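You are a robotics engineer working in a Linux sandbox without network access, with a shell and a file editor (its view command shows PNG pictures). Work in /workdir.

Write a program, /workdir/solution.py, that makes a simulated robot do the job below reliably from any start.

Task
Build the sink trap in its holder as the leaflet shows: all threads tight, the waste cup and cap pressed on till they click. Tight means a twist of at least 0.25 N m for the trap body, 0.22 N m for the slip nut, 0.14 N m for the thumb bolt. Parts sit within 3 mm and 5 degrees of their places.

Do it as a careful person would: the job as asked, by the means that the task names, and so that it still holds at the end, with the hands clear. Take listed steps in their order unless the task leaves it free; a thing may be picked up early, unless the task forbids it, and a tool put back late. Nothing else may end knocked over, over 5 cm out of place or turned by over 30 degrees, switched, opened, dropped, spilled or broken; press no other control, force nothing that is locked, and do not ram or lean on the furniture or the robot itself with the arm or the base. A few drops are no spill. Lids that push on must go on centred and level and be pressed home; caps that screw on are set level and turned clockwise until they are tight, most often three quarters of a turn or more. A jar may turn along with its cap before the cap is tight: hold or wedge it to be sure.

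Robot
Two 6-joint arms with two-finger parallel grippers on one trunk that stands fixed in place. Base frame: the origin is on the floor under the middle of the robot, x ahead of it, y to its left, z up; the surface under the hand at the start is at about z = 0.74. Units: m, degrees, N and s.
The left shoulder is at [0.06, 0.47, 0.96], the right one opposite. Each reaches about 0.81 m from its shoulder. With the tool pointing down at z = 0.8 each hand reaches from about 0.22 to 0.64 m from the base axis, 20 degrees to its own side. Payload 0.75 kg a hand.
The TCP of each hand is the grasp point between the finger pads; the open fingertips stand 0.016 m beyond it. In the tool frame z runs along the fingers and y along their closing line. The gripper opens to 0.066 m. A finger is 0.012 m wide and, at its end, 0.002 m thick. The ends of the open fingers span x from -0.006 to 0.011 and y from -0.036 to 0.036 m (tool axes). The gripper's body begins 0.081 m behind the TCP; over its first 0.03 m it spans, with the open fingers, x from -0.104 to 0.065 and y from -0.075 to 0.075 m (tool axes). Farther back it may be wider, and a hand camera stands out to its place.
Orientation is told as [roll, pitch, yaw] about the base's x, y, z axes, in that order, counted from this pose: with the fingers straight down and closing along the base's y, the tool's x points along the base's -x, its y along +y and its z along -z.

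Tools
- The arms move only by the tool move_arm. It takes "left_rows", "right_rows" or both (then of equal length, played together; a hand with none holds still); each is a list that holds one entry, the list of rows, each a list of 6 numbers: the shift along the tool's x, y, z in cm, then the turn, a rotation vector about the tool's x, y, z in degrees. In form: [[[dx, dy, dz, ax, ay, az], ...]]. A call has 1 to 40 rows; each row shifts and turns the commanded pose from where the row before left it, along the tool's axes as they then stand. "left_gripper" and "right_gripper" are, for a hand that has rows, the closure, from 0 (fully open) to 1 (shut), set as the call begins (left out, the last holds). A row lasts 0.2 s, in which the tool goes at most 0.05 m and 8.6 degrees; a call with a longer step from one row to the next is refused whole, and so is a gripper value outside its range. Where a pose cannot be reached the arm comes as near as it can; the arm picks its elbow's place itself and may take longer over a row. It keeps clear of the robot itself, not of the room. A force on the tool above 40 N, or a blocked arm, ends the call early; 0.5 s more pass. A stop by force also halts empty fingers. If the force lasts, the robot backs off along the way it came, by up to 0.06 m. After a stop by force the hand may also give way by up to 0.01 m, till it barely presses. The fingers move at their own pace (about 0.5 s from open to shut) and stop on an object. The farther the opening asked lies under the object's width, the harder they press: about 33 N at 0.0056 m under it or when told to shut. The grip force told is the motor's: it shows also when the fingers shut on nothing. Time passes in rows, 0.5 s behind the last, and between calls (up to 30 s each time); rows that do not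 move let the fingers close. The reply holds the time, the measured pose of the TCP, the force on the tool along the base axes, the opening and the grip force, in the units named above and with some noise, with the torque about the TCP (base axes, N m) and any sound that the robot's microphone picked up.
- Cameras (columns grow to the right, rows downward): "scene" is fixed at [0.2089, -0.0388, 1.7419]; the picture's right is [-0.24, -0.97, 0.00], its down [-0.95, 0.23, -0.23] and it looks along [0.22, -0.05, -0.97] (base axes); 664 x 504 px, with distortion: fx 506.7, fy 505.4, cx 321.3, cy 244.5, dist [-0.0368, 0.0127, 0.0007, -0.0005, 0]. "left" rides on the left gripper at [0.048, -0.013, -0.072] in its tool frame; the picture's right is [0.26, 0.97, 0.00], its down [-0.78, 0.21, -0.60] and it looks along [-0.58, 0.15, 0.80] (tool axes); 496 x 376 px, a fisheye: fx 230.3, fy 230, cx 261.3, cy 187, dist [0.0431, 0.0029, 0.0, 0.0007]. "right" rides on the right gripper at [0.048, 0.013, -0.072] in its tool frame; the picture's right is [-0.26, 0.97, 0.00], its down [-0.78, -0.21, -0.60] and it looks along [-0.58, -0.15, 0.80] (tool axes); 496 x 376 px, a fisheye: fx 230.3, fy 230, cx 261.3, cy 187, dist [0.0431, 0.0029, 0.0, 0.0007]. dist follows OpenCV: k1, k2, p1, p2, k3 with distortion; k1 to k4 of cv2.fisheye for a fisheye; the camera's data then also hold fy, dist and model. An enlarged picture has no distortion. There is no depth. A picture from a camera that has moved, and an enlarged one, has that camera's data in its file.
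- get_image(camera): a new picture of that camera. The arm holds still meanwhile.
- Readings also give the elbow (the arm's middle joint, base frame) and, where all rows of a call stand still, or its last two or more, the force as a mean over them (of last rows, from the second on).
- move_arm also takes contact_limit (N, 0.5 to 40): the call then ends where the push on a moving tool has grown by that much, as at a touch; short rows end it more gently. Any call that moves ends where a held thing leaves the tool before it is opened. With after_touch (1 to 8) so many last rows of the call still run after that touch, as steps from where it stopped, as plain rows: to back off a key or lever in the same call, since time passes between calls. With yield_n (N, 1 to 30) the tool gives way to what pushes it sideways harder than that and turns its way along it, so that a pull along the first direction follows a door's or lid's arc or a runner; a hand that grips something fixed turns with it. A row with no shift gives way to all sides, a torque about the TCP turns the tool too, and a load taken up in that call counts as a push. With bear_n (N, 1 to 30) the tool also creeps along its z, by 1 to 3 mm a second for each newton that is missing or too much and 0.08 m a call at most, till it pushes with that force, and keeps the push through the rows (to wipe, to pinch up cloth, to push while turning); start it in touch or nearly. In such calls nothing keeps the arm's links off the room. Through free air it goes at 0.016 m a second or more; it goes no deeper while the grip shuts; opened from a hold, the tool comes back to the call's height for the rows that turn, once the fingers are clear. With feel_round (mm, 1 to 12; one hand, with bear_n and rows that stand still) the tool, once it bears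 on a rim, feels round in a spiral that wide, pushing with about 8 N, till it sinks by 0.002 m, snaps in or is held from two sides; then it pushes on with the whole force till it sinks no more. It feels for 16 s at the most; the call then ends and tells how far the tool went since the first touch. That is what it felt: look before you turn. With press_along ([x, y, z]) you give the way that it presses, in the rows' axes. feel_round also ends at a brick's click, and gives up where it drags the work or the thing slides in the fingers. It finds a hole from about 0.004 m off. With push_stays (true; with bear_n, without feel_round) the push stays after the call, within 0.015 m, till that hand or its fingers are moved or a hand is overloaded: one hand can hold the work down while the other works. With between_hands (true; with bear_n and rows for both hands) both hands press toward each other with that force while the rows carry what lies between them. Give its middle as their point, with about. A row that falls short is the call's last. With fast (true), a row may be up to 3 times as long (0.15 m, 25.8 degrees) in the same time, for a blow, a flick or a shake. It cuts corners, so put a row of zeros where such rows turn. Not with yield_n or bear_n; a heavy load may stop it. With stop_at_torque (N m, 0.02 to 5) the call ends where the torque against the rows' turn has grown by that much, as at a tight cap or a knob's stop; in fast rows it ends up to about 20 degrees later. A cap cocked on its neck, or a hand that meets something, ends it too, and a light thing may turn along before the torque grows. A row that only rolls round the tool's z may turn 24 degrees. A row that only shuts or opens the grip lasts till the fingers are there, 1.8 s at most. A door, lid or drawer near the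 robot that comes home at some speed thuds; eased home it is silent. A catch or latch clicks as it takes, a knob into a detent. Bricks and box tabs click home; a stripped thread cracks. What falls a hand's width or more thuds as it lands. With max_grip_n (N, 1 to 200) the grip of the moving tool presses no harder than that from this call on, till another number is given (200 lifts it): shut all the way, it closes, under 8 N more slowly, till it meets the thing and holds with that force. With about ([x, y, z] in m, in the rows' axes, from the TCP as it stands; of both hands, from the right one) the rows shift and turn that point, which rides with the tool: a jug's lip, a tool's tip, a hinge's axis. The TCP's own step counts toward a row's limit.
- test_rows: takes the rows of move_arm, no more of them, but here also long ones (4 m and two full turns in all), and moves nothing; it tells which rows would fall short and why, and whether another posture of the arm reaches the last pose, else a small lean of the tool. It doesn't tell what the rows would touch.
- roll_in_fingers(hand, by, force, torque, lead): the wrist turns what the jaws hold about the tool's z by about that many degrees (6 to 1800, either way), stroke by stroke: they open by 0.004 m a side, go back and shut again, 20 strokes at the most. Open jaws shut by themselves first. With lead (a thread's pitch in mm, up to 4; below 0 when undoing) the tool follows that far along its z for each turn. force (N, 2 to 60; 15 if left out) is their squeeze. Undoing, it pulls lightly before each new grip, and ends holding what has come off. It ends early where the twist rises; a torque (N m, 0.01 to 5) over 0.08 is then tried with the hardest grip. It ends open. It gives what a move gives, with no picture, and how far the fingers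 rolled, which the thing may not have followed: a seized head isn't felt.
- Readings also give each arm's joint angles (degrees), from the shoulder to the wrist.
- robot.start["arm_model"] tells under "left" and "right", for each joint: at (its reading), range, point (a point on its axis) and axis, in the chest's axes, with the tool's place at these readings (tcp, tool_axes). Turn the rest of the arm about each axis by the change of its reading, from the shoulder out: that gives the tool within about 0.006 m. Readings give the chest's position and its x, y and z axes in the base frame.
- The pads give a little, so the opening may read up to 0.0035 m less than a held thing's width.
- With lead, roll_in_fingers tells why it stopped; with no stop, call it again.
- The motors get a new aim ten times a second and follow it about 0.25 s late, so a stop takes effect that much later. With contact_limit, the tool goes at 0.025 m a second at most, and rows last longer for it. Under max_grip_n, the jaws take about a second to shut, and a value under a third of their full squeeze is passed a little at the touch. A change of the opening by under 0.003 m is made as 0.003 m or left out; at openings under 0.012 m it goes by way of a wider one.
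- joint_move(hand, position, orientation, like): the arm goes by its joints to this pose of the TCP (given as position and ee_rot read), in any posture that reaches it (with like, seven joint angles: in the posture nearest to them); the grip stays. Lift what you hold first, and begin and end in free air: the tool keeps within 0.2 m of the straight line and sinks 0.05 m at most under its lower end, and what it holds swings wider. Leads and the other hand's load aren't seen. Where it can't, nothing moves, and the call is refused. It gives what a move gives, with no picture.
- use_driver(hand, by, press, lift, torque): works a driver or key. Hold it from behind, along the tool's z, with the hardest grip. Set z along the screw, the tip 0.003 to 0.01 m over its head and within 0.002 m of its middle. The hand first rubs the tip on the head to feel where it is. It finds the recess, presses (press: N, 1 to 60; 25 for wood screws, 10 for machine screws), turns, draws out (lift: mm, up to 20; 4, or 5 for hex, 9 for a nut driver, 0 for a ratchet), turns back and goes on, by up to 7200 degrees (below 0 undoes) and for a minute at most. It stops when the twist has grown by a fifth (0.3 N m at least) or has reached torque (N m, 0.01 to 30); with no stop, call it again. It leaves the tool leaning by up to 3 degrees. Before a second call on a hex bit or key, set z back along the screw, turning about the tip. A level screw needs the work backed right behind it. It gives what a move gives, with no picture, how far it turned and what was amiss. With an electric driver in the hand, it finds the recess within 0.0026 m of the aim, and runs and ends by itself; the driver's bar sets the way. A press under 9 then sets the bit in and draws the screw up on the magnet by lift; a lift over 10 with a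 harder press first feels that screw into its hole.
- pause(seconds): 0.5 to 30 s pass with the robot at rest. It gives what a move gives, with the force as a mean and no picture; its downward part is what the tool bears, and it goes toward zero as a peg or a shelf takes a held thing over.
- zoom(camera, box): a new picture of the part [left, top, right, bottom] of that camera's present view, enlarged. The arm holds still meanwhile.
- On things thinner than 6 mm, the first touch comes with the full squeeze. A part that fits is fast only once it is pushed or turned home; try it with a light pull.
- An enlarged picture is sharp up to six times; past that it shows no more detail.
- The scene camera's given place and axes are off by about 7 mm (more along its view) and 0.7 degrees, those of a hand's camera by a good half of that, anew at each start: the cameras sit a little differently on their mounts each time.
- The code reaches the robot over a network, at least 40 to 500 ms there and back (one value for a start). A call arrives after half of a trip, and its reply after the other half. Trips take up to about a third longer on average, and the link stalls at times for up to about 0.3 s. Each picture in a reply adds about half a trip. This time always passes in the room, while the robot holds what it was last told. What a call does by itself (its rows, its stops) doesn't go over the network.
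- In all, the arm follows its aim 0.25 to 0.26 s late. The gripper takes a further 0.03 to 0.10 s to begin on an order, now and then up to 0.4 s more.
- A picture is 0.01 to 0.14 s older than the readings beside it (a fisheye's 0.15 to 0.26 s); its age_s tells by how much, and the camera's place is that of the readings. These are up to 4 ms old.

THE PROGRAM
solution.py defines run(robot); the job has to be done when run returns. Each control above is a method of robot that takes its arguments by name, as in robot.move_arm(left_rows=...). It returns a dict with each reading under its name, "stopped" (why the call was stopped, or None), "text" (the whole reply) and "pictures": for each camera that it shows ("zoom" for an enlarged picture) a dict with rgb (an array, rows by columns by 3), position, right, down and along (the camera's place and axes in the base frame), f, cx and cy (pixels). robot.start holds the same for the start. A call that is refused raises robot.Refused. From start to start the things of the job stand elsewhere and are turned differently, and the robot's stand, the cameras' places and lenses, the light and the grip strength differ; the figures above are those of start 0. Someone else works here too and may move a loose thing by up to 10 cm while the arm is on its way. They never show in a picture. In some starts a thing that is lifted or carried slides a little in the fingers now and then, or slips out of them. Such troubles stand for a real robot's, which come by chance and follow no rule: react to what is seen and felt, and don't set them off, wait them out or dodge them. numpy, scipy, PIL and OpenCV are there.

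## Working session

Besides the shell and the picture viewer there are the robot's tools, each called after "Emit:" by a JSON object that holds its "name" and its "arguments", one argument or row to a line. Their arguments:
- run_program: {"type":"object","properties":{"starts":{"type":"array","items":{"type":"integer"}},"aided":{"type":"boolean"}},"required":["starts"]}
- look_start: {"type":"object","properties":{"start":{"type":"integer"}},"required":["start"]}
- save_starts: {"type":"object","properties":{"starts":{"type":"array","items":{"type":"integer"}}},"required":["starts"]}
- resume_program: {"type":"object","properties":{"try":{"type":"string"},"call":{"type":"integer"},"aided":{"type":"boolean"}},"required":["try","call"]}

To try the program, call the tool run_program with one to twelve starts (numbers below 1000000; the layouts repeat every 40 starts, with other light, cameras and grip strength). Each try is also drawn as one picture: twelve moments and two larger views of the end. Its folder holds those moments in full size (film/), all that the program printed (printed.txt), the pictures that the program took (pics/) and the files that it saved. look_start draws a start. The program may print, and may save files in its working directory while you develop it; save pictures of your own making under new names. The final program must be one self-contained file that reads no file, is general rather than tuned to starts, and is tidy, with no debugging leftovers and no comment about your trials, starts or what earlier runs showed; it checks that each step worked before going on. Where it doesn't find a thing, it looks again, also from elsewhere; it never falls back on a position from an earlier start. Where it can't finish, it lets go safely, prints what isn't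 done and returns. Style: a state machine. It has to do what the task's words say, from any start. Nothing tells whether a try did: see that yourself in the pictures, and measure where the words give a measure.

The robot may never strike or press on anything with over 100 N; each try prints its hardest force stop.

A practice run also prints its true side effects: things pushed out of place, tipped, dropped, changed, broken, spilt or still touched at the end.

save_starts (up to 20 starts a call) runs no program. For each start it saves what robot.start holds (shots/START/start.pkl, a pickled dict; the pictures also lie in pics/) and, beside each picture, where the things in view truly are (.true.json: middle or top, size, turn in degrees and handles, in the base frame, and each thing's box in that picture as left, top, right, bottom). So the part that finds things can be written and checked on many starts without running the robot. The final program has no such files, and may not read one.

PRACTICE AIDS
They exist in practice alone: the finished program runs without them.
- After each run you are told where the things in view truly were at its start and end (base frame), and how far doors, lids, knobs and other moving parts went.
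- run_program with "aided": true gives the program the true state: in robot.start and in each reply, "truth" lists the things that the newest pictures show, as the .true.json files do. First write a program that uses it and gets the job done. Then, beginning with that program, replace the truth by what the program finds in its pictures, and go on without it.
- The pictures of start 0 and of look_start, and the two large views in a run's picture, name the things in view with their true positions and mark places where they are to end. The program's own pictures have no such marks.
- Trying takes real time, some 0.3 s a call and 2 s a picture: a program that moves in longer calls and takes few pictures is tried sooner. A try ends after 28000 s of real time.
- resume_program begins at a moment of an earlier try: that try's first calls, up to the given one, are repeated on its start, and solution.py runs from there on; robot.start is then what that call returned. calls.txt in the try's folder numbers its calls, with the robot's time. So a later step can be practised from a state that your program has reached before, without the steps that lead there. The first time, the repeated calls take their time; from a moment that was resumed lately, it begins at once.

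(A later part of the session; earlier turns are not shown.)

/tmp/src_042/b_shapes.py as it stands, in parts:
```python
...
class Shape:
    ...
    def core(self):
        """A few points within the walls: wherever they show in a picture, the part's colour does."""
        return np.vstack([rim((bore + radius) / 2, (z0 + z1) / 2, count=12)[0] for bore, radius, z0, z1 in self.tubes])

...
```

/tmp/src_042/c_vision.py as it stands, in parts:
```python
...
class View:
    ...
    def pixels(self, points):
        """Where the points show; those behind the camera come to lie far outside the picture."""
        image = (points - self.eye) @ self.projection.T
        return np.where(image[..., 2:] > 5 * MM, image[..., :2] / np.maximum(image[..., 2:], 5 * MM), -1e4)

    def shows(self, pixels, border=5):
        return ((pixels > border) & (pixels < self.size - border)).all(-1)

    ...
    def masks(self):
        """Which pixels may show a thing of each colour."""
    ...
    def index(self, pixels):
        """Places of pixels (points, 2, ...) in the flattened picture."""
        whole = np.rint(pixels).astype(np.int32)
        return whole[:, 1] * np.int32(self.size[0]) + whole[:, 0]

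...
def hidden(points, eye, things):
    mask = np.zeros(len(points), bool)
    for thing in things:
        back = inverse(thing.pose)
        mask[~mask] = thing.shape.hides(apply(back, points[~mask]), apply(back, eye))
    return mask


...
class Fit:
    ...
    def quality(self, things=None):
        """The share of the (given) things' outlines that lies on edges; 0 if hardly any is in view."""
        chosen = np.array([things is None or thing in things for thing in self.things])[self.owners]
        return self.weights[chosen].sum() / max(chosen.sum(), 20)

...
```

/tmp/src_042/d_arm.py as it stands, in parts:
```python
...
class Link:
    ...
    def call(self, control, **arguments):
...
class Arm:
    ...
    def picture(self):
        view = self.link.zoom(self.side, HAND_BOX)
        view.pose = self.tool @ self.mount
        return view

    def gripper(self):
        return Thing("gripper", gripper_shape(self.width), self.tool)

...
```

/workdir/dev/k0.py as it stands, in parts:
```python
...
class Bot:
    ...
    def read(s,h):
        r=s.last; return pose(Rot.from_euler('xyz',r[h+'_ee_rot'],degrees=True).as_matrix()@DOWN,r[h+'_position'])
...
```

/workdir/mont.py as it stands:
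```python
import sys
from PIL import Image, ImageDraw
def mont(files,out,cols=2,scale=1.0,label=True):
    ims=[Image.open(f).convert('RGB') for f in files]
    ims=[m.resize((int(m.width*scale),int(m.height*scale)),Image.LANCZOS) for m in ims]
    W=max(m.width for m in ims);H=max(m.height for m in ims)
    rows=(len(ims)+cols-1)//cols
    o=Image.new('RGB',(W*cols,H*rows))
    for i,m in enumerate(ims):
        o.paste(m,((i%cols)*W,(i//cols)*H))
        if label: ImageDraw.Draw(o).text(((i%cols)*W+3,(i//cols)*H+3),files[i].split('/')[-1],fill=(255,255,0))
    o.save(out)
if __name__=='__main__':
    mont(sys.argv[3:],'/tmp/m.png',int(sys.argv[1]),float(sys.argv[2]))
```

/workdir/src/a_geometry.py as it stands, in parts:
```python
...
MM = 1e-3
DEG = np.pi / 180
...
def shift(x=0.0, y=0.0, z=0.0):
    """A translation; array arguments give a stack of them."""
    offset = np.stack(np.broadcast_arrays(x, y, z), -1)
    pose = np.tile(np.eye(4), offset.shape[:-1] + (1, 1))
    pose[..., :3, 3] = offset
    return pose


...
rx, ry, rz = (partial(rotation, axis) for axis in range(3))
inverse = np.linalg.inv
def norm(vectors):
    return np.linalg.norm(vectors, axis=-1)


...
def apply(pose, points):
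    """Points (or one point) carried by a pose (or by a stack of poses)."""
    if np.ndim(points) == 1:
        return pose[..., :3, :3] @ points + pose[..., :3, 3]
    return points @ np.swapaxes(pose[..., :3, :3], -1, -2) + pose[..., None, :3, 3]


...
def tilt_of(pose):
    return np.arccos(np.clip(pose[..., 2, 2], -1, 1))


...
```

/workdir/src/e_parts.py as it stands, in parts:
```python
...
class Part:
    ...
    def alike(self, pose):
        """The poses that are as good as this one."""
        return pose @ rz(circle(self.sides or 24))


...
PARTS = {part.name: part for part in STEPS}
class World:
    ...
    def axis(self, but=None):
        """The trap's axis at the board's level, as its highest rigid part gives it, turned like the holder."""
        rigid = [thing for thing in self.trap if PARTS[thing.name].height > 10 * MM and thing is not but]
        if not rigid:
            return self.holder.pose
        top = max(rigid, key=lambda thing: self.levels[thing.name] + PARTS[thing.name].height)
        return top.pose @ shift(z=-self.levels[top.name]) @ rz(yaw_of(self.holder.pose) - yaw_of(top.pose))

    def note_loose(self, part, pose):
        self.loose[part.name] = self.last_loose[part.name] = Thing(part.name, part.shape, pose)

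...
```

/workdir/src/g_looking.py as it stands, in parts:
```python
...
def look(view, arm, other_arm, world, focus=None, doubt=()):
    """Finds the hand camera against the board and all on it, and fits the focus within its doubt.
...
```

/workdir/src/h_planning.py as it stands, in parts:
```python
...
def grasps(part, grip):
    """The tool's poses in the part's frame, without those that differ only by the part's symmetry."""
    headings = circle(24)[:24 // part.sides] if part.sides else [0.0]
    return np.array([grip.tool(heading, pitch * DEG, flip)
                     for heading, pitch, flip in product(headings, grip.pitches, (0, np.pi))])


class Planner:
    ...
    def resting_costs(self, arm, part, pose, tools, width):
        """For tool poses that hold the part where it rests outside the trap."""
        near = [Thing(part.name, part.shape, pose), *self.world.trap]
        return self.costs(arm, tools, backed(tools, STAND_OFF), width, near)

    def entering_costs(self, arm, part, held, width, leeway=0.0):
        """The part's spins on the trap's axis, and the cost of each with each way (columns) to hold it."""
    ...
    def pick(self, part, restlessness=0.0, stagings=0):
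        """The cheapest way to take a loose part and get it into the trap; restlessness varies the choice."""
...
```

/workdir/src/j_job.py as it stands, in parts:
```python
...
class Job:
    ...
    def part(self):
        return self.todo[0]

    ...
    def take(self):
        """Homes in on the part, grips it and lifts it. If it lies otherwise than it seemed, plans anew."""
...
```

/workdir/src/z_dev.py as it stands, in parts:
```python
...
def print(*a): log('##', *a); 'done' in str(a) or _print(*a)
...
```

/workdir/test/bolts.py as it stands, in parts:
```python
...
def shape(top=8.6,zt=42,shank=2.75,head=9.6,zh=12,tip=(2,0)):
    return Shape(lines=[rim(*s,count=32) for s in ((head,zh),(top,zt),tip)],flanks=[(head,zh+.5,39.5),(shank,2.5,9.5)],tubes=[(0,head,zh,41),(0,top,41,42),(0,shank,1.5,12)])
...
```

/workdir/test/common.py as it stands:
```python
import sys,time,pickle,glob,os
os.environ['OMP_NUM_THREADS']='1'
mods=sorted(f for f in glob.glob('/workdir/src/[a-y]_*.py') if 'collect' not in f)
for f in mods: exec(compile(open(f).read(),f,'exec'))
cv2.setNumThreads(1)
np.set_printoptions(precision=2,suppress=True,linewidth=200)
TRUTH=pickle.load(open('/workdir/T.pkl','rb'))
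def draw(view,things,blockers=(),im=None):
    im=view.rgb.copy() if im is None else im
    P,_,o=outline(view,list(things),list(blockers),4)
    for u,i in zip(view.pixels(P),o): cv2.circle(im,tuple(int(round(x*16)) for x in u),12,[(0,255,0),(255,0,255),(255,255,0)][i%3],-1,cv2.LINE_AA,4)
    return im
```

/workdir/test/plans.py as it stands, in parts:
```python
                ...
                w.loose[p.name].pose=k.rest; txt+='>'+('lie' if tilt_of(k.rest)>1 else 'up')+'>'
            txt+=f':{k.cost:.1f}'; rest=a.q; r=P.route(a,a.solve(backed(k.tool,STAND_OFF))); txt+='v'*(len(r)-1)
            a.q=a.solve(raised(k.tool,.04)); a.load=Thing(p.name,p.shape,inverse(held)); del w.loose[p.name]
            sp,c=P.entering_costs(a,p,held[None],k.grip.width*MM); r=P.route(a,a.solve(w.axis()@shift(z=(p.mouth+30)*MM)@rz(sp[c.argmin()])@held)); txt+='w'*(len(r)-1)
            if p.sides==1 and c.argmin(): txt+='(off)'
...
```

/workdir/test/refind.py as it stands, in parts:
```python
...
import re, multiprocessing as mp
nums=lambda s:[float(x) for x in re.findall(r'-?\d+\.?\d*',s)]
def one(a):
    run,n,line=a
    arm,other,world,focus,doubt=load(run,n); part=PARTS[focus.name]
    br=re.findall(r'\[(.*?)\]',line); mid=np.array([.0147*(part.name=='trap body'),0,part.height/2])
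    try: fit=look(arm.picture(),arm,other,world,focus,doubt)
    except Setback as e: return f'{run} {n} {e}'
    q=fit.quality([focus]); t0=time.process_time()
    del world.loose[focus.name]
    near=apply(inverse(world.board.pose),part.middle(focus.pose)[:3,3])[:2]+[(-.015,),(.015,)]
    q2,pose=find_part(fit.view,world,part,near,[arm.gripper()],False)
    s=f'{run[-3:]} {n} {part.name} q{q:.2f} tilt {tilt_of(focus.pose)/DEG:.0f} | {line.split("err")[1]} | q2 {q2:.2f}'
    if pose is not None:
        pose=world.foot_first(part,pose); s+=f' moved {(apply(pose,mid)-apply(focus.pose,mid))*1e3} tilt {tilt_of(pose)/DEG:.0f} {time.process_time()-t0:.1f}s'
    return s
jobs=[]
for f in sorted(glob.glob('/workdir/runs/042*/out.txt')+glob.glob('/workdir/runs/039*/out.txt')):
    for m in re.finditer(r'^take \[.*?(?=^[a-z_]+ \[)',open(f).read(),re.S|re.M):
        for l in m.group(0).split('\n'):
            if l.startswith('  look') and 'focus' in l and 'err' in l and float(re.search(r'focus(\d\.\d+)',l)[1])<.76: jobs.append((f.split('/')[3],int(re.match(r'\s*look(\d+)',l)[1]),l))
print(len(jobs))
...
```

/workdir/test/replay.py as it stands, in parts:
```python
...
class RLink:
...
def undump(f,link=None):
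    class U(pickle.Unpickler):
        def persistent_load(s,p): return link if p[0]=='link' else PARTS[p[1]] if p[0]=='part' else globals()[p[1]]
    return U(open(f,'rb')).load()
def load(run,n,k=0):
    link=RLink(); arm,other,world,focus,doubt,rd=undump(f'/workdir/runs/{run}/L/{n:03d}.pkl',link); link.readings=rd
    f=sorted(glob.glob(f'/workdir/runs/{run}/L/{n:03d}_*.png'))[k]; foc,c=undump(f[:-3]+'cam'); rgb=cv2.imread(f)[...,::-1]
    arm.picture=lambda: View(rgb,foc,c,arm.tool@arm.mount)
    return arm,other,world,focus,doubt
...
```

```bash
cd /workdir; sed -n 1,251p src/b_shapes.py | grep -n -A14 "^TRAP_BODY\|^def hand_balls\|^SEALING_RING\|^SEDIMENT_CUP\|^HOLDER" | cut -c1-160 | head -90; python3 mont.py 3 0.62 runs/046_start283/L/d13.jpg runs/046_start283/L/d40.jpg runs/046_start283/L/d42.jpg runs/046_start283/L/016_0.png runs/046_start283/L/017_0.png runs/046_start283/L/018_0.png
```

```text
155:HOLDER = Shape(
156-    lines=[square(65, 6, 9.8, 50), square(30.5, 10, 28.1, 20), square(30.5, 10, 9.8, 20),
157-           square(24.5, 3, 28.1, 16), square(22.7, 1, 9.8, 16)],
158-    boxes=[(-64.5, 64.5, -64.5, 64.5, 0, 9.8), (22.7, 30.5, -28, 28, 9.8, 26), (-30.5, -22.7, -28, 28, 9.8, 26),
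159-           (-28, 28, 22.7, 30.5, 9.8, 26), (-28, 28, -30.5, -22.7, 9.8, 26)])
160-ROBOT_STAND = Shape(boxes=[(-300, 200, -700, 700, 600, 830), (-50, 170, 380, 560, 830, 1010),
161-                           (-50, 170, -560, -380, 830, 1010)])
162-LEAFLET = Shape(lines=[frame_line(0, 297, -210, 210, 0.5, 0, 80)], boxes=[(0, 297, -210, 210, -12, -1)])
163-LEAFLET_PLACE = shift(145 * MM, 0, -7 * MM) @ ry(-63 * DEG)
164-
165:SEDIMENT_CUP = Shape(
166-    lines=rims((21, 56), (22.65, 56), (28, 22.2, 0.5), (28, 44, 0.5)) + [square(21.3, 4, 0, 12)],
167-    flanks=[(24, 45.5, 53.5), (28.35, 23, 42.5)],
168-    tubes=[(21, 27.5, 22.2, 44), (21, 24, 44, 55), (21, 22.65, 55, 56), (0, 21, 0, 22.2)],
169-    boxes=[(-21.3, 21.3, -19.3, 19.3, 0, 22.2), (-19.3, 19.3, -21.3, 21.3, 0, 22.2)])
170:SEALING_RING = Shape(lines=rims((24.5, 0), (24.5, 3.8), (28.5, 0), (28.5, 3.8)), tubes=[(24.5, 28.5, 0, 3.8)])
171-OUTLET = Shape(lines=rims((15.7, 57.8), (12.7, 57.8)), flanks=[(15.95, 30.5, 55.5)], tubes=[(12.7, 15.7, 26, 57.8)])
172:TRAP_BODY = Shape(
173-    lines=rims((28.4, 0.8), (25.3, 0), (28.4, 51.8), (26.5, 55.2), (19.7, 68.7), (17.4, 68.7)),
174-    flanks=[(28.35, 1.5, 51), (19.7, 57.5, 66.5)],
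175-    tubes=[(25.3, 28.4, 0, 51.8), (16.4, 26.5, 51.7, 55.2), (17.4, 19.7, 55, 68.7)],
176-    kids=[(shift(z=33.5 * MM) @ ry(np.pi / 2), OUTLET)])
177-DIP_TUBE = Shape(
178-    lines=rims((12.8, 0), (14.4, 0), (14.4, 95), (12.8, 95)),
179-    soft_lines=rims((15.85, 1.5), (15.85, 93.5)),
180-    flanks=[(15.9, 2.5, 92.5)],
181-    tubes=[(12.8, 15.85, 1.5, 93.5), (12.8, 14.4, 0, 95)])
182-RED_WASHER = Shape(lines=rims((17.2, 0), (17.2, 7), (20, 0), (20, 7)), tubes=[(17.2, 20, 0, 7)])
183-SLIP_NUT = Shape(
184-    lines=rims((24.1, 0, 0.5), (24.1, 20, 0.5), (16.1, 20, 0.25), (20.5, 0)),
185-    flanks=[(24.45, 1.5, 18.5)],
186-    tubes=[(20.5, 23.6, 0, 20), (16.35, 21, 17, 20)])
--
227:def hand_balls(width):
228-    finger = FINGER_BALLS + (0, width / 2, 0, 0)
229-    return np.vstack([finger, finger * (1, -1, 1, 1), PALM_BALLS])
230-
231-
232-def link_balls(side, joints):
233-    """Centres of the balls along the forearm and the upper arm."""
234-    frames = link_frames(side, joints)
235-    along = np.linspace(0.15, 1, 6)[:, None]
236-    return np.concatenate([apply(frames[2], (1 - along) * (FOREARM, 0, 0)),
237-                           apply(frames[1], along[4:] * (ELBOW_OFFSET, 0, UPPER_ARM))], -2)
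238-
239-
240-class Balls:
241-    """A shape made of balls, for distances alone."""
```

View /tmp/m.png

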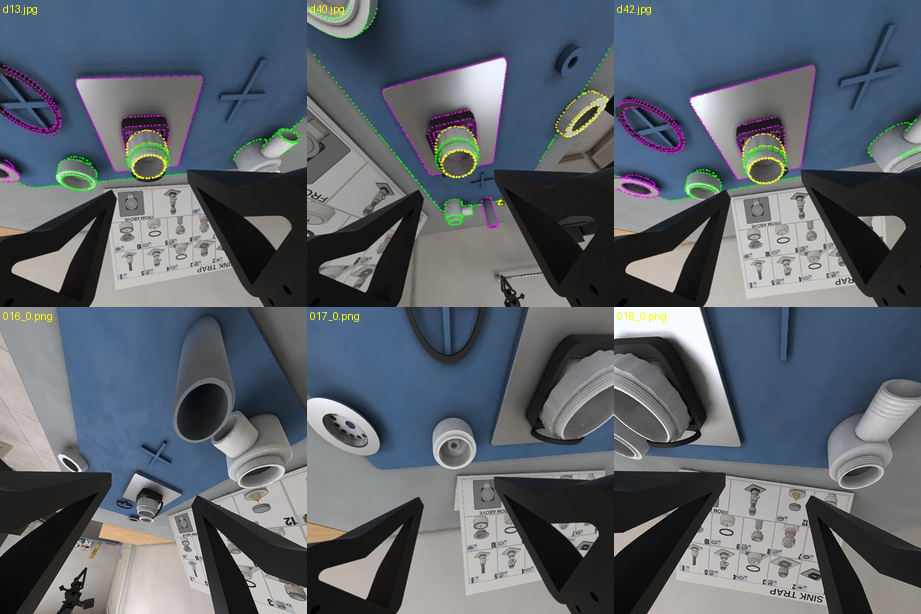

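```bash
cd /workdir; cat > test/p281.py <<'EOF'
exec(open('/workdir/test/replay.py').read())
link=RLink(); st=pickle.load(open('/workdir/shots/0/start.pkl','rb')); link.readings=st
job=undump('/workdir/runs/046_start281/L/job81.pkl',link)[0]; P=job.planner; w=job.world; part=job.part
pose=w.loose[part.name].pose; print(pose.round(3)); print({n:t.pose[:3,3].round(3) for n,t in w.loose.items()})
def show():
    for arm in P.arms:
        for grip in part.grips:
            G_=grasps(part,grip); c=P.resting_costs(arm,part,pose,part.alike(pose)[:,None]@G_,grip.opening)[0]
            e=P.entering_costs(arm,part,G_,grip.width*MM)[1].min(0)
            ok=np.flatnonzero(np.isfinite(c)); print(arm.side,grip.width,[(int(k//(2*len(grip.pitches)))*15,grip.pitches[k//2%len(grip.pitches)],int(k%2),round(c[k],1),round(e[k],1)) for k in ok])
show()
for name in ('dip tube',):
    t=w.loose.pop(name); print('without',name); show(); w.loose[name]=t
rests=P.rests(part); print([(r[:3,3].round(2).tolist(),round(tilt_of(r)/DEG)) for r in rests][:30], len(rests))
EOF
python3 test/p281.py; sed -i 's/r=P.route(a,a.solve(backed(k.tool,STAND_OFF)))/r=P.route(a,a.solve(backed(k.tool,STAND_OFF)),.066)/; s/@rz(sp\[c.argmin()\])@held)); txt/@rz(sp[c.argmin()])@held),k.grip.width*MM); txt/' test/plans.py; python3 - <<'EOF'
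import pickle; T=pickle.load(open('/workdir/T.pkl','rb')); print(len(T), T[1]['trap body'], T[1]['dip tube'])
EOF
ls shots | tr '\n' ' '; ls runs | grep -E "start(1|41)$"
```

```text
[[ 0.69  0.02  0.72  0.49]
 [ 0.72  0.03 -0.69  0.22]
 [-0.04  1.    0.    0.78]
 [ 0.    0.    0.    1.  ]]
{'red washer': array([0.35, 0.24, 0.75]), 'waste cup': array([ 0.56, -0.14,  0.75]), 'slip nut': array([0.35, 0.03, 0.75]), 'thumb bolt': array([ 0.38, -0.2 ,  0.76]), 'trap body': array([0.49, 0.22, 0.78]), 'dip tube': array([0.44, 0.2 , 0.75]), 'upper sealing ring': array([ 0.46, -0.14,  0.76]), 'waste strainer': array([ 0.52, -0.24,  0.75]), 'waste cap': array([ 0.39, -0.27,  0.75])}
left 38.5 []
left 55.5 []
right 38.5 []
right 55.5 []
without dip tube
left 38.5 []
left 55.5 [(240, 112, 0, np.float64(0.1), np.float64(inf)), (240, 112, 1, np.float64(0.1), np.float64(inf)), (240, 124, 0, np.float64(0.3), np.float64(inf)), (240, 124, 1, np.float64(0.3), np.float64(inf)), (240, 136, 0, np.float64(0.7), np.float64(inf)), (240, 136, 1, np.float64(0.7), np.float64(inf)), (240, 148, 0, np.float64(1.9), np.float64(inf)), (255, 90, 0, np.float64(0.4), np.float64(inf)), (255, 90, 1, np.float64(1.0), np.float64(inf)), (255, 100, 0, np.float64(0.2), np.float64(inf)), (255, 100, 1, np.float64(0.5), np.float64(inf)), (255, 112, 0, np.float64(0.0), np.float64(inf)), (255, 112, 1, np.float64(0.0), np.float64(inf)), (255, 124, 0, np.float64(0.1), np.float64(inf)), (255, 124, 1, np.float64(0.1), np.float64(inf)), (255, 136, 0, np.float64(0.5), np.float64(inf)), (255, 136, 1, np.float64(0.5), np.float64(inf)), (255, 148, 0, np.float64(2.1), np.float64(inf)), (270, 80, 0, np.float64(0.8), np.float64(inf)), (270, 90, 0, np.float64(1.4), np.float64(inf)), (270, 100, 0, np.float64(0.7), np.float64(inf)),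 (270, 112, 0, np.float64(0.3), np.float64(inf)), (270, 112, 1, np.float64(0.8), np.float64(inf)), (270, 136, 0, np.float64(3.1), np.float64(inf)), (270, 136, 1, np.float64(2.8), np.float64(inf)), (270, 148, 0, np.float64(3.9), np.float64(inf)), (285, 80, 0, np.float64(0.4), np.float64(inf)), (285, 90, 0, np.float64(0.6), np.float64(inf)), (285, 100, 0, np.float64(0.4), np.float64(inf)), (285, 112, 0, np.float64(1.0), np.float64(inf)), (300, 80, 0, np.float64(0.0), np.float64(inf)), (300, 90, 0, np.float64(0.0), np.float64(inf)), (300, 90, 1, np.float64(0.9), np.float64(inf)), (300, 100, 0, np.float64(0.0), np.float64(inf)), (300, 100, 1, np.float64(0.5), np.float64(inf)), (300, 112, 0, np.float64(0.1), np.float64(inf)), (300, 112, 1, np.float64(0.2), np.float64(inf)), (300, 124, 0, np.float64(1.9), np.float64(inf)), (300, 124, 1, np.float64(1.9), np.float64(inf)), (300, 136, 0, np.float64(2.8), np.float64(inf)), (300, 136, 1, np.float64(2.9), np.float64(inf)), (315, 80, 0, np.float64(0.2), np.float64(inf)), (315, 80, 1, np.float64(0.7), np.float64(inf)), (315, 90, 0, np.float64(0.2), np.float64(inf)), (315, 90, 1, np.float64(0.4), np.float64(inf)), (315, 100, 0, np.float64(0.2), np.float64(inf)), (315, 100, 1, np.float64(0.2), np.float64(inf)), (315, 112, 0, np.float64(0.3), np.float64(inf)), (315, 112, 1, np.float64(0.3), np.float64(inf)), (315, 124, 0, np.float64(0.8), np.float64(inf))]
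right 38.5 []
right 55.5 []
[([0.45, 0.31, 0.74], 0), ([0.53, 0.19, 0.75], 0), ([0.55, 0.31, 0.74], 0), ([0.39, 0.15, 0.75], 0), ([0.47, -0.35, 0.74], 0), ([0.37, -0.37, 0.74], 0), ([0.57, 0.17, 0.75], 0), ([0.45, 0.31, 0.74], 0), ([0.39, 0.15, 0.75], 0), ([0.55, 0.31, 0.74], 0), ([0.35, 0.35, 0.74], 0), ([0.47, -0.37, 0.74], 0), ([0.57, 0.19, 0.75], 0), ([0.47, 0.31, 0.74], 0), ([0.37, 0.35, 0.74], 0), ([0.49, -0.35, 0.74], 0), ([0.37, -0.37, 0.74], 0), ([0.57, 0.33, 0.74], 0), ([0.57, 0.17, 0.75], 0), ([0.39, 0.15, 0.75], 0), ([0.49, 0.33, 0.74], 0), ([0.47, -0.35, 0.74], 0), ([0.37, -0.37, 0.74], 0), ([0.57, -0.37, 0.74], 0), ([0.43, 0.31, 0.77], 90), ([0.35, 0.15, 0.78], 90), ([0.51, 0.17, 0.78], 90), ([0.31, 0.35, 0.77], 90), ([0.53, 0.33, 0.77], 90), ([0.43, -0.37, 0.77], 90)] 118
40 {'name': 'trap body', 'centre': [0.524, 0.205, 0.776], 'size': [0.056, 0.086, 0.068], 'yaw': 43.0, 'tilt': 90, 'foot_top_z': [0.748, 0.804], 'box': [426, 105, 471, 153]} {'name': 'dip tube', 'centre': [0.439, 0.196, 0.795], 'size': [0.031, 0.031, 0.095], 'yaw': -115.0, 'tilt': 0, 'foot_top_z': [0.748, 0.843], 'box': [435, 82, 484, 121]}
0 1 10 11 12 13 14 15 16 17 18 19 2 20 200 201 202 203 204 205 206 207 208 209 21 210 211 212 213 214 215 216 217 218 219 22 220 221 222 223 224 225 226 227 228 229 23 230 231 232 233 234 235 236 237 238 239 24 25 26 261 27 28 29 3 30 31 32 33 34 35 36 37 38 39 4 5 6 7 8 9 031_start41
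036_start1
```

```bash
cd /workdir; cat > test/tint.py <<'EOF'
exec(open('/workdir/test/replay.py').read())
import re, multiprocessing as mp
def one(a):
    run,n,line=a
    arm,other,world,focus,doubt=load(run,n); part=PARTS[focus.name]
    try: fit=look(arm.picture(),arm,other,world,focus,doubt)
    except Setback as e: return None
    v=fit.view; core=apply(focus.pose,part.shape.core); blockers=[arm.gripper(),*world.trap[:-1]]
    seen=core[v.shows(v.pixels(core))&~hidden(core,v.eye,blockers)]
    share=v.masks[part.colour].take(v.index(v.pixels(seen))).mean() if len(seen) else 0
    err=norm([float(x) for x in re.findall(r'-?\d+\.?\d*',re.findall(r'\[(.*?)\]',line)[-1])])
    return part.name,run[-3:],n,round(fit.quality([focus]),2),round(len(seen)/len(core),2),round(share,2),round(err)
jobs=[]
for f in sorted(glob.glob('/workdir/runs/04[26]*/out.txt')+glob.glob('/workdir/runs/039*/out.txt')):
    if '275' in f: continue
    for m in re.finditer(r'^inspect \[(?:.*ring|red washer|thumb bolt)\] call.*?(?=^[a-z_]+ \[)',open(f).read(),re.M|re.S) if 0 else re.finditer(r'^inspect \[(?:[a-z ]*ring|red washer|thumb bolt)\] call(?:.*\n)(?:[ #].*\n)*',open(f).read(),re.M):
        for l in m.group(0).split('\n'):
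            if l.startswith('  look') and 'focus' in l and 'err' in l: jobs.append((f.split('/')[3],int(re.match(r'\s*look(\d+)',l)[1]),l))
with mp.Pool(2) as P: R=[r for r in P.map(one,jobs) if r]
for name in PARTS:
    r=[x for x in R if x[0]==name]
    if r:
        print(name,len(r)); print('  there ',sorted([(x[5],x[4],x[3]) for x in r if x[6]<6])[:12]); print('  min seen',sorted([(x[4],x[5],x[3]) for x in r if x[6]<6])[:6]); print('  absent',sorted([(x[5],x[4],x[3],x[1]) for x in r if x[6]>=6])[::-1][:14])
EOF
timeout 300 python3 test/tint.py | sed 's/np.float64//g; s/((\([0-9.]*\)), (\([0-9.]*\)/(\1, (\2/g' | tr -d '()' | cut -c1-330
cat > test/p283.py <<'EOF'
exec(open('/workdir/test/replay.py').read())
link=RLink(); st=pickle.load(open('/workdir/shots/0/start.pkl','rb')); link.readings=st
job=undump('/workdir/runs/046_start283/L/job68.pkl',link)[0]; P=job.planner; w=job.world; part=job.part
for h in (0,90,180,270):
  for flip in (0,180):
    pose=w.axis()@rz(h*DEG)@shift(.029,0,.044)@ry((76+flip)*DEG)@shift(z=-part.height/2); w.note_loose(part,pose)
    try: k=P.pick(part); print(h,flip,k.arm.side,k.cost,k.rest is None,(np.pi-tilt_of(inverse(k.pose)@k.tool))/DEG)
    except Setback as e: print(h,flip,e)
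EOF
python3 test/p283.py
```

```text
lower sealing ring 44
  there  [0.25, 0.67, 0.67, 0.75, 0.67, 0.85, 0.75, 0.67, 0.87, 0.86, 0.58, 0.84, 0.86, 0.58, 0.84, 0.86, 0.58, 0.85, 0.86, 0.58, 0.86, 0.86, 0.58, 0.86, 0.86, 0.58, 0.87, 0.86, 0.58, 0.87, 0.86, 0.58, 0.87, 0.86, 0.58, 0.88]
  min seen [0.58, 0.86, 0.84, 0.58, 0.86, 0.84, 0.58, 0.86, 0.85, 0.58, 0.86, 0.86, 0.58, 0.86, 0.86, 0.58, 0.86, 0.87]
  absent [0.86, 0.58, 0.87, '225', 0.71, 0.58, 0.68, '289', 0.14, 0.58, 0.75, '283', 0.0, 0.58, 0.78, '283', 0.0, 0.58, 0.74, '283', 0.0, 0.58, 0.73, '283', 0.0, 0.58, 0.72, '283', 0.0, 0.58, 0.72, '283', 0.0, 0.58, 0.7, '283', 0.0, 0.5, 0.8, '283', 0.0, 0.5, 0.72, '283', 0.0, 0.25, 0.72, '283']
red washer 33
  there  [0.75, 0.67, 0.78, 0.75, 0.67, 0.86, 0.88, 0.67, 0.69, 0.88, 0.67, 0.75, 0.88, 0.67, 0.76, 0.88, 0.67, 0.76, 0.88, 0.67, 0.76, 0.88, 0.67, 0.77, 0.88, 0.67, 0.79, 0.88, 0.67, 0.79, 0.88, 0.67, 0.81, 0.88, 0.67, 0.82]
  min seen [0.58, 1.0, 0.74, 0.58, 1.0, 0.74, 0.58, 1.0, 0.81, 0.58, 1.0, 0.82, 0.58, 1.0, 0.82, 0.58, 1.0, 0.83]
  absent []
upper sealing ring 54
  there  [0.58, 1.0, 0.84, 0.67, 1.0, 0.79, 0.67, 1.0, 0.8, 0.67, 1.0, 0.82, 0.67, 1.0, 0.82, 0.67, 1.0, 0.84, 0.67, 1.0, 0.84, 0.67, 1.0, 0.84, 0.67, 1.0, 0.84, 0.67, 1.0, 0.85, 0.67, 1.0, 0.85, 0.75, 1.0, 0.8]
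  min seen [0.5, 1.0, 0.8, 0.58, 1.0, 0.66, 0.67, 1.0, 0.67, 1.0, 0.58, 0.84, 1.0, 0.67, 0.79, 1.0, 0.67, 0.8]
  absent []
thumb bolt 78
  there  [0.43, 0.78, 0.71, 0.5, 0.67, 0.71, 0.5, 0.67, 0.88, 0.5, 0.94, 0.67, 0.58, 1.0, 0.79, 0.61, 1.0, 0.73, 0.67, 0.67, 0.54, 0.67, 1.0, 0.74, 0.67, 1.0, 0.87, 0.71, 0.67, 0.7, 0.71, 0.67, 0.88, 0.72, 1.0, 0.71]
  min seen [0.67, 0.5, 0.71, 0.67, 0.5, 0.88, 0.67, 0.67, 0.54, 0.67, 0.71, 0.7, 0.67, 0.71, 0.88, 0.67, 0.75, 0.82]
  absent [0.0, 0.67, 0.7, 't23', 0.0, 0.67, 0.65, 't23', 0.0, 0.67, 0.51, 't23']
0 0 no hand can take it from where it lies
0 180 no hand can take it from where it lies
90 0 left 0.7131431338336841 True 51.99999999999999
90 180 no hand can take it from where it lies
180 0 right 0.10526215515927398 True 36.0
180 180 no hand can take it from where it lies
270 0 right 0.10526215515927398 True 36.0
270 180 no hand can take it from where it lies
```

```bash
cd /workdir; grep -h "^  pick" runs/036_start1/out.txt | head -5; for s in 282 285 290 294 298; do echo == $s; grep -B14 -A12 "^## .*: \(the\|it\)" runs/046_start$s/out.txt | grep -v "^    [a-z ]* err\|travel#" | cut -c1-150; done | head -150
```

```text
  pick left 36 cost 0.0 at [ 560.2  103.6  748. ] tilt 0 
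  pick left 36 cost 0.0 at [ 465.2  104.2  755.4] tilt 0 
  pick left 100 cost 13.1 at [ 495.   211.6  777.7] tilt 91 rest [ 317.7  339.7  768.5] 90
  pick left 68 cost 14.1 at [ 437.3  299.3  768.5] tilt 90 rest [ 390.5  173.5  776.5] 90
  pick right 44 cost 1.2 at [ 389.2  174.   776.5] tilt 90 
== 282
   stroke#703 t1487.8 turned 935 Mz 8 truth 31.0 0.961
    glide#705 z229.4 [ 0.7  0.6  0.6] 0.2° F[-0.4  1.2 -0.4]
    squeeze#706 w18.7 gf21.7
   stroke#708 t1499.7 turned 995 Mz 8 truth -29.0 0.96
  look113 r q0.86 st0.85 d0.0° [ 0.   0.2  0.3] focus0.85 [ 0.  -0.4  0.1] 0° err[ 1.7  1.5  1. ] tilt 0/0 0.2s
    glide#711 z223.4 [-1.2 -0.4 -5.3] 0.6° F[ 1.3  2.2  0. ]
    glide#712 z223.0 [-0.2 -0.3 -5.7] 0.2° F[ 5.2  2.5  1.3]
    glide#713 z223.9 [ 0.1 -0.4 -4.8] 0.4° F[ 1.8  0.   0.2]
    squeeze#714 w18.7 gf21.7
   stroke#716 t1515.7 turned 1055 Mz 6 truth -88.0 0.96
    glide#718 z223.5 [ 0.6 -0.6 -4.7] 0.7° F[ 6.   3.4  1.2]
    glide#719 z224.7 [ 0.2 -1.9 -3.6] 0.7° F[-7.2 -3.9 -6. ]
    glide#720 z225.1 [ 0.7 -0.6 -3.2] 0.5° F[ 5.1  2.9 -0.5]
    squeeze#721 w24.5 gf20.6
## thumb bolt: the fingers closed to 24 mm on it
recover [thumb bolt] call 721 t1530.9 real 3986 cpu 94
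    glide#723 z262.8 [-0.1  0.3 -5. ] 0.5° F[ 1.   1.2 -1.4]
    glide#725 z221.1 [-0.1 -1.8 -2. ] 0.1° F[ 0.5 -1.4 -0.4]
survey [thumb bolt] call 725 t1540.0 real 4013 cpu 94
    thumb bolt MISSING
plan [thumb bolt] call 739 t1551.3 real 4043 cpu 97
inspect [thumb bolt] call 739 t1551.3 real 4043 cpu 97
  look114 l q0.87 st0.86 d0.3° [ 0.4 -0.8  0.1] focus0.88 [-0.4  1.1  0.8] 1° err[ 1.8  2.4  0.8] tilt 0/0 0.3s
== 285
## waste cup: done
plan [upper sealing ring] call 439 t895.8 real 2015 cpu 85
  pick right 36 cost 0.0 at [ 468.3 -136.   755.4] tilt 0 
take [upper sealing ring] call 439 t895.8 real 2015 cpu 86
  look80 r q0.86 st0.83 d0.3° [-0.  -2.3 -0.6] focus0.89 [ 0.3  0.3 -0.1] 0° err[ 0.2  0.2  0.3] tilt 0/0 0.4s
    glide#442 z35.9 [ 1.5 -0.7 -0.2] 0.4° F[ 1.4  0.  -1.1]
  look81 r q0.88 st0.90 d0.1° [-0.1  0.2 -0.3] focus0.88 [ 0.2  0.  -0.1] 0° err[ 0.4  0.2  0.2] tilt 0/0 0.5s
    glide#444 z23.1 [-0.2 -0.4  0.1] 0.3° F[-0.7 -0.6  0. ]
    glide#445 z15.0 [ 1.  -0.3  1.7] 0.5° F[ 0.  -0.6 -0.2]
    glide#446 z14.7 [ 0.7  0.3  1.4] 0.2° F[-0.3 -0.7 -0.2]
    glide#447 z14.4 [ 0.7 -0.   1.1] 0.3° F[ 0.1  0.6 -0.8]
    squeeze#448 w2.5 gf33.4
   STOP 449 move_arm ["right joints allow a turn about the tool's z of: [50.0, -290.0]", 'stopped in row 3 (right hand): the held thing left the tool;
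## upper sealing ring: the right arm was stopped: stopped in row 3 (right hand): the held thing left the tool; the commanded pose is now the measured 
recover [upper sealing ring] call 450 t918.8 real 2052 cpu 87
    glide#452 z80.0 [ 2.1 -0.8 -0.9] 0.1° F[ 0.9  0.3 -0.5]
survey [upper sealing ring] call 452 t923.2 real 2057 cpu 87
plan [upper sealing ring] call 462 t930.3 real 2085 cpu 91
  pick right 36 cost 0.3 at [ 460.7 -136.   754.2] tilt 12 
take [upper sealing ring] call 462 t930.3 real 2085 cpu 91
== 290
    glide#305 z134.1 [-0.8 -1.6  0.4] 0.4° F[-0.7 -2.6  0. ]
    glide#307 z183.4 [ 0.4 -1.3 -1.7] 0.3° F[ 1.2  1.6  0.6]
inspect [red washer] call 307 t601.7 real 1403 cpu 73
  look56 r q0.86 st0.84 d0.1° [-0.1 -0.2 -0. ] focus0.87 [-0.6 -0.9 -0.3] 0° err[ 0.4 -0.1  0.8] tilt 0/0 0.5s
  sits True [  0.1  -0.8 126. ] level 126.0 tilt 0.2
tick_off [red washer] call 308 t601.7 real 1404 cpu 74
## red washer: done
plan [slip nut] call 308 t601.7 real 1404 cpu 74
  pick right 28 cost 0.0 at [334.7 -10.5 748. ] tilt 0 
take [slip nut] call 308 t601.7 real 1405 cpu 74
  look57 r q0.73 st0.83 d0.2° [ 0.4  1.6  0.7] focus0.06 [ 0.  0.  0.] 0° err[ 12. -98.   0.] tilt 0/0 1.2s
look_around [slip nut] call 310 t605.5 real 1412 cpu 75
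    glide#311 z66.6 [-1.2  0.2 -0.7] 0.4° F[ 0.2 -0.7 -0.9]
## slip nut: it is not where it was
recover [slip nut] call 311 t608.3 real 1414 cpu 75
survey [slip nut] call 311 t608.3 real 1414 cpu 75
plan [slip nut] call 318 t615.2 real 1431 cpu 81
  pick right 28 cost 0.1 at [ 322.4   87.7  748. ] tilt 0 
take [slip nut] call 318 t615.2 real 1431 cpu 81
== 294
    glide#579 z12.8 [ 2.1  2.3  3. ] 0.6° F[ 1.1  1.   0. ]
    glide#580 z21.3 [ 2.6  2.3  1.9] 0.5° F[ 2.3  2.  -0.6]
    glide#581 z21.5 [ 2.4  2.5  2.1] 0.5° F[ 0.6  0.7 -1. ]
    glide#582 z21.7 [ 2.1  2.9  2.3] 0.6° F[ 0.1  0.5 -0.4]
    glide#583 z13.9 [ 3.5  4.1  4.1] 0.9° F[ 0.1  0.8 -1.1]
    glide#584 z13.2 [ 1.9  3.7  3.4] 0.8° F[ 2.3  2.3 -0.2]
    glide#585 z12.8 [ 1.5  2.9  3. ] 0.6° F[ 1.   1.4 -1.1]
    glide#586 z13.0 [ 2.   2.8  3.2] 0.6° F[ 1.8  2.1 -0.6]
    squeeze#587 w18.8 gf33.3
    glide#588 z52.8 [ 0.7  1.6 -0.1] 0.2° F[ 1.8  1.4 -1. ]
   load101 q0.80 w18.8 [-0.4  1.9 -0.6] [ 0.2  1.7 -0.1] err[-0.5  0.2 -0.8] tilt 91/90
insert [thumb bolt] call 589 t1269.5 real 2921 cpu 108
   SOUND 590 ['heard: thud']
   STOP 590 move_arm ["right joints allow a turn about the tool's z of: [50.0, -300.0]", 'heard: thud', 'stopped in row 8 (right hand): the held thing
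## thumb bolt: the right arm was stopped: stopped in row 8 (right hand): the held thing left the tool; the commanded pose is now the measured one
recover [thumb bolt] call 591 t1274.5 real 2930 cpu 108
    glide#593 z235.5 [ 4.2 -3.2  3.8] 0.6° F[ 0.9  0.1  0.3]
survey [thumb bolt] call 593 t1279.0 real 2935 cpu 108
plan [thumb bolt] call 603 t1288.0 real 2959 cpu 112
  pick left 60 cost 2.8 at [ 389.7   90.   757.6] tilt 90 
take [thumb bolt] call 603 t1288.0 real 2959 cpu 112
  look102 l q0.89 st0.00 d0.4° [ 0.7  1.4 -0.7] focus0.87 [ 0.  -0.5  0.3] 1° err[-0.1  0.2 -0.1] tilt 90/90 0.2s
== 298
    glide#70 z74.5 [-0.3  0.3  0.3] 0.1° F[-2.9  3.  -0.9]
    glide#72 z121.2 [-0.7  0.9 -3.7] 0.2° F[ 0.3  0.2 -1.2]
inspect [lower sealing ring] call 72 t148.2 real 416 cpu 36
  look16 l q0.86 st0.84 d0.1° [-0.2 -0.5  0.5] focus0.85 [-0.4  0.1  0.5] 1° err[-0.1 -0.5  0.5] tilt 1/0 0.3s
  sits True [-0.4  0.  54.5] level 54.0 tilt 0.6
tick_off [lower sealing ring] call 73 t148.2 real 419 cpu 36
## lower sealing ring: done
plan [trap body] call 73 t148.2 real 419 cpu 36
  pick left 44 cost 6.3 at [ 528.4  302.   769. ] tilt 80 rest [ 371.     3.8  748. ] 0
take [trap body] call 73 t148.2 real 425 cpu 43
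  look17 l q0.65 st0.90 d0.3° [-0.7  2.4 -1.1] focus0.31 [ 0.  0.  0.] 0° err[-54.  -39.3   9.4] tilt 80/90 0.6s
look_around [trap body] call 75 t160.6 real 451 cpu 44
    glide#76 z81.3 [-0.4  0.5 -0.3] 0.2° F[-2.5  2.1 -0.7]
## trap body: it is not where it was
recover [trap body] call 76 t163.1 real 454 cpu 44
survey [trap body] call 76 t163.1 real 454 cpu 44
```

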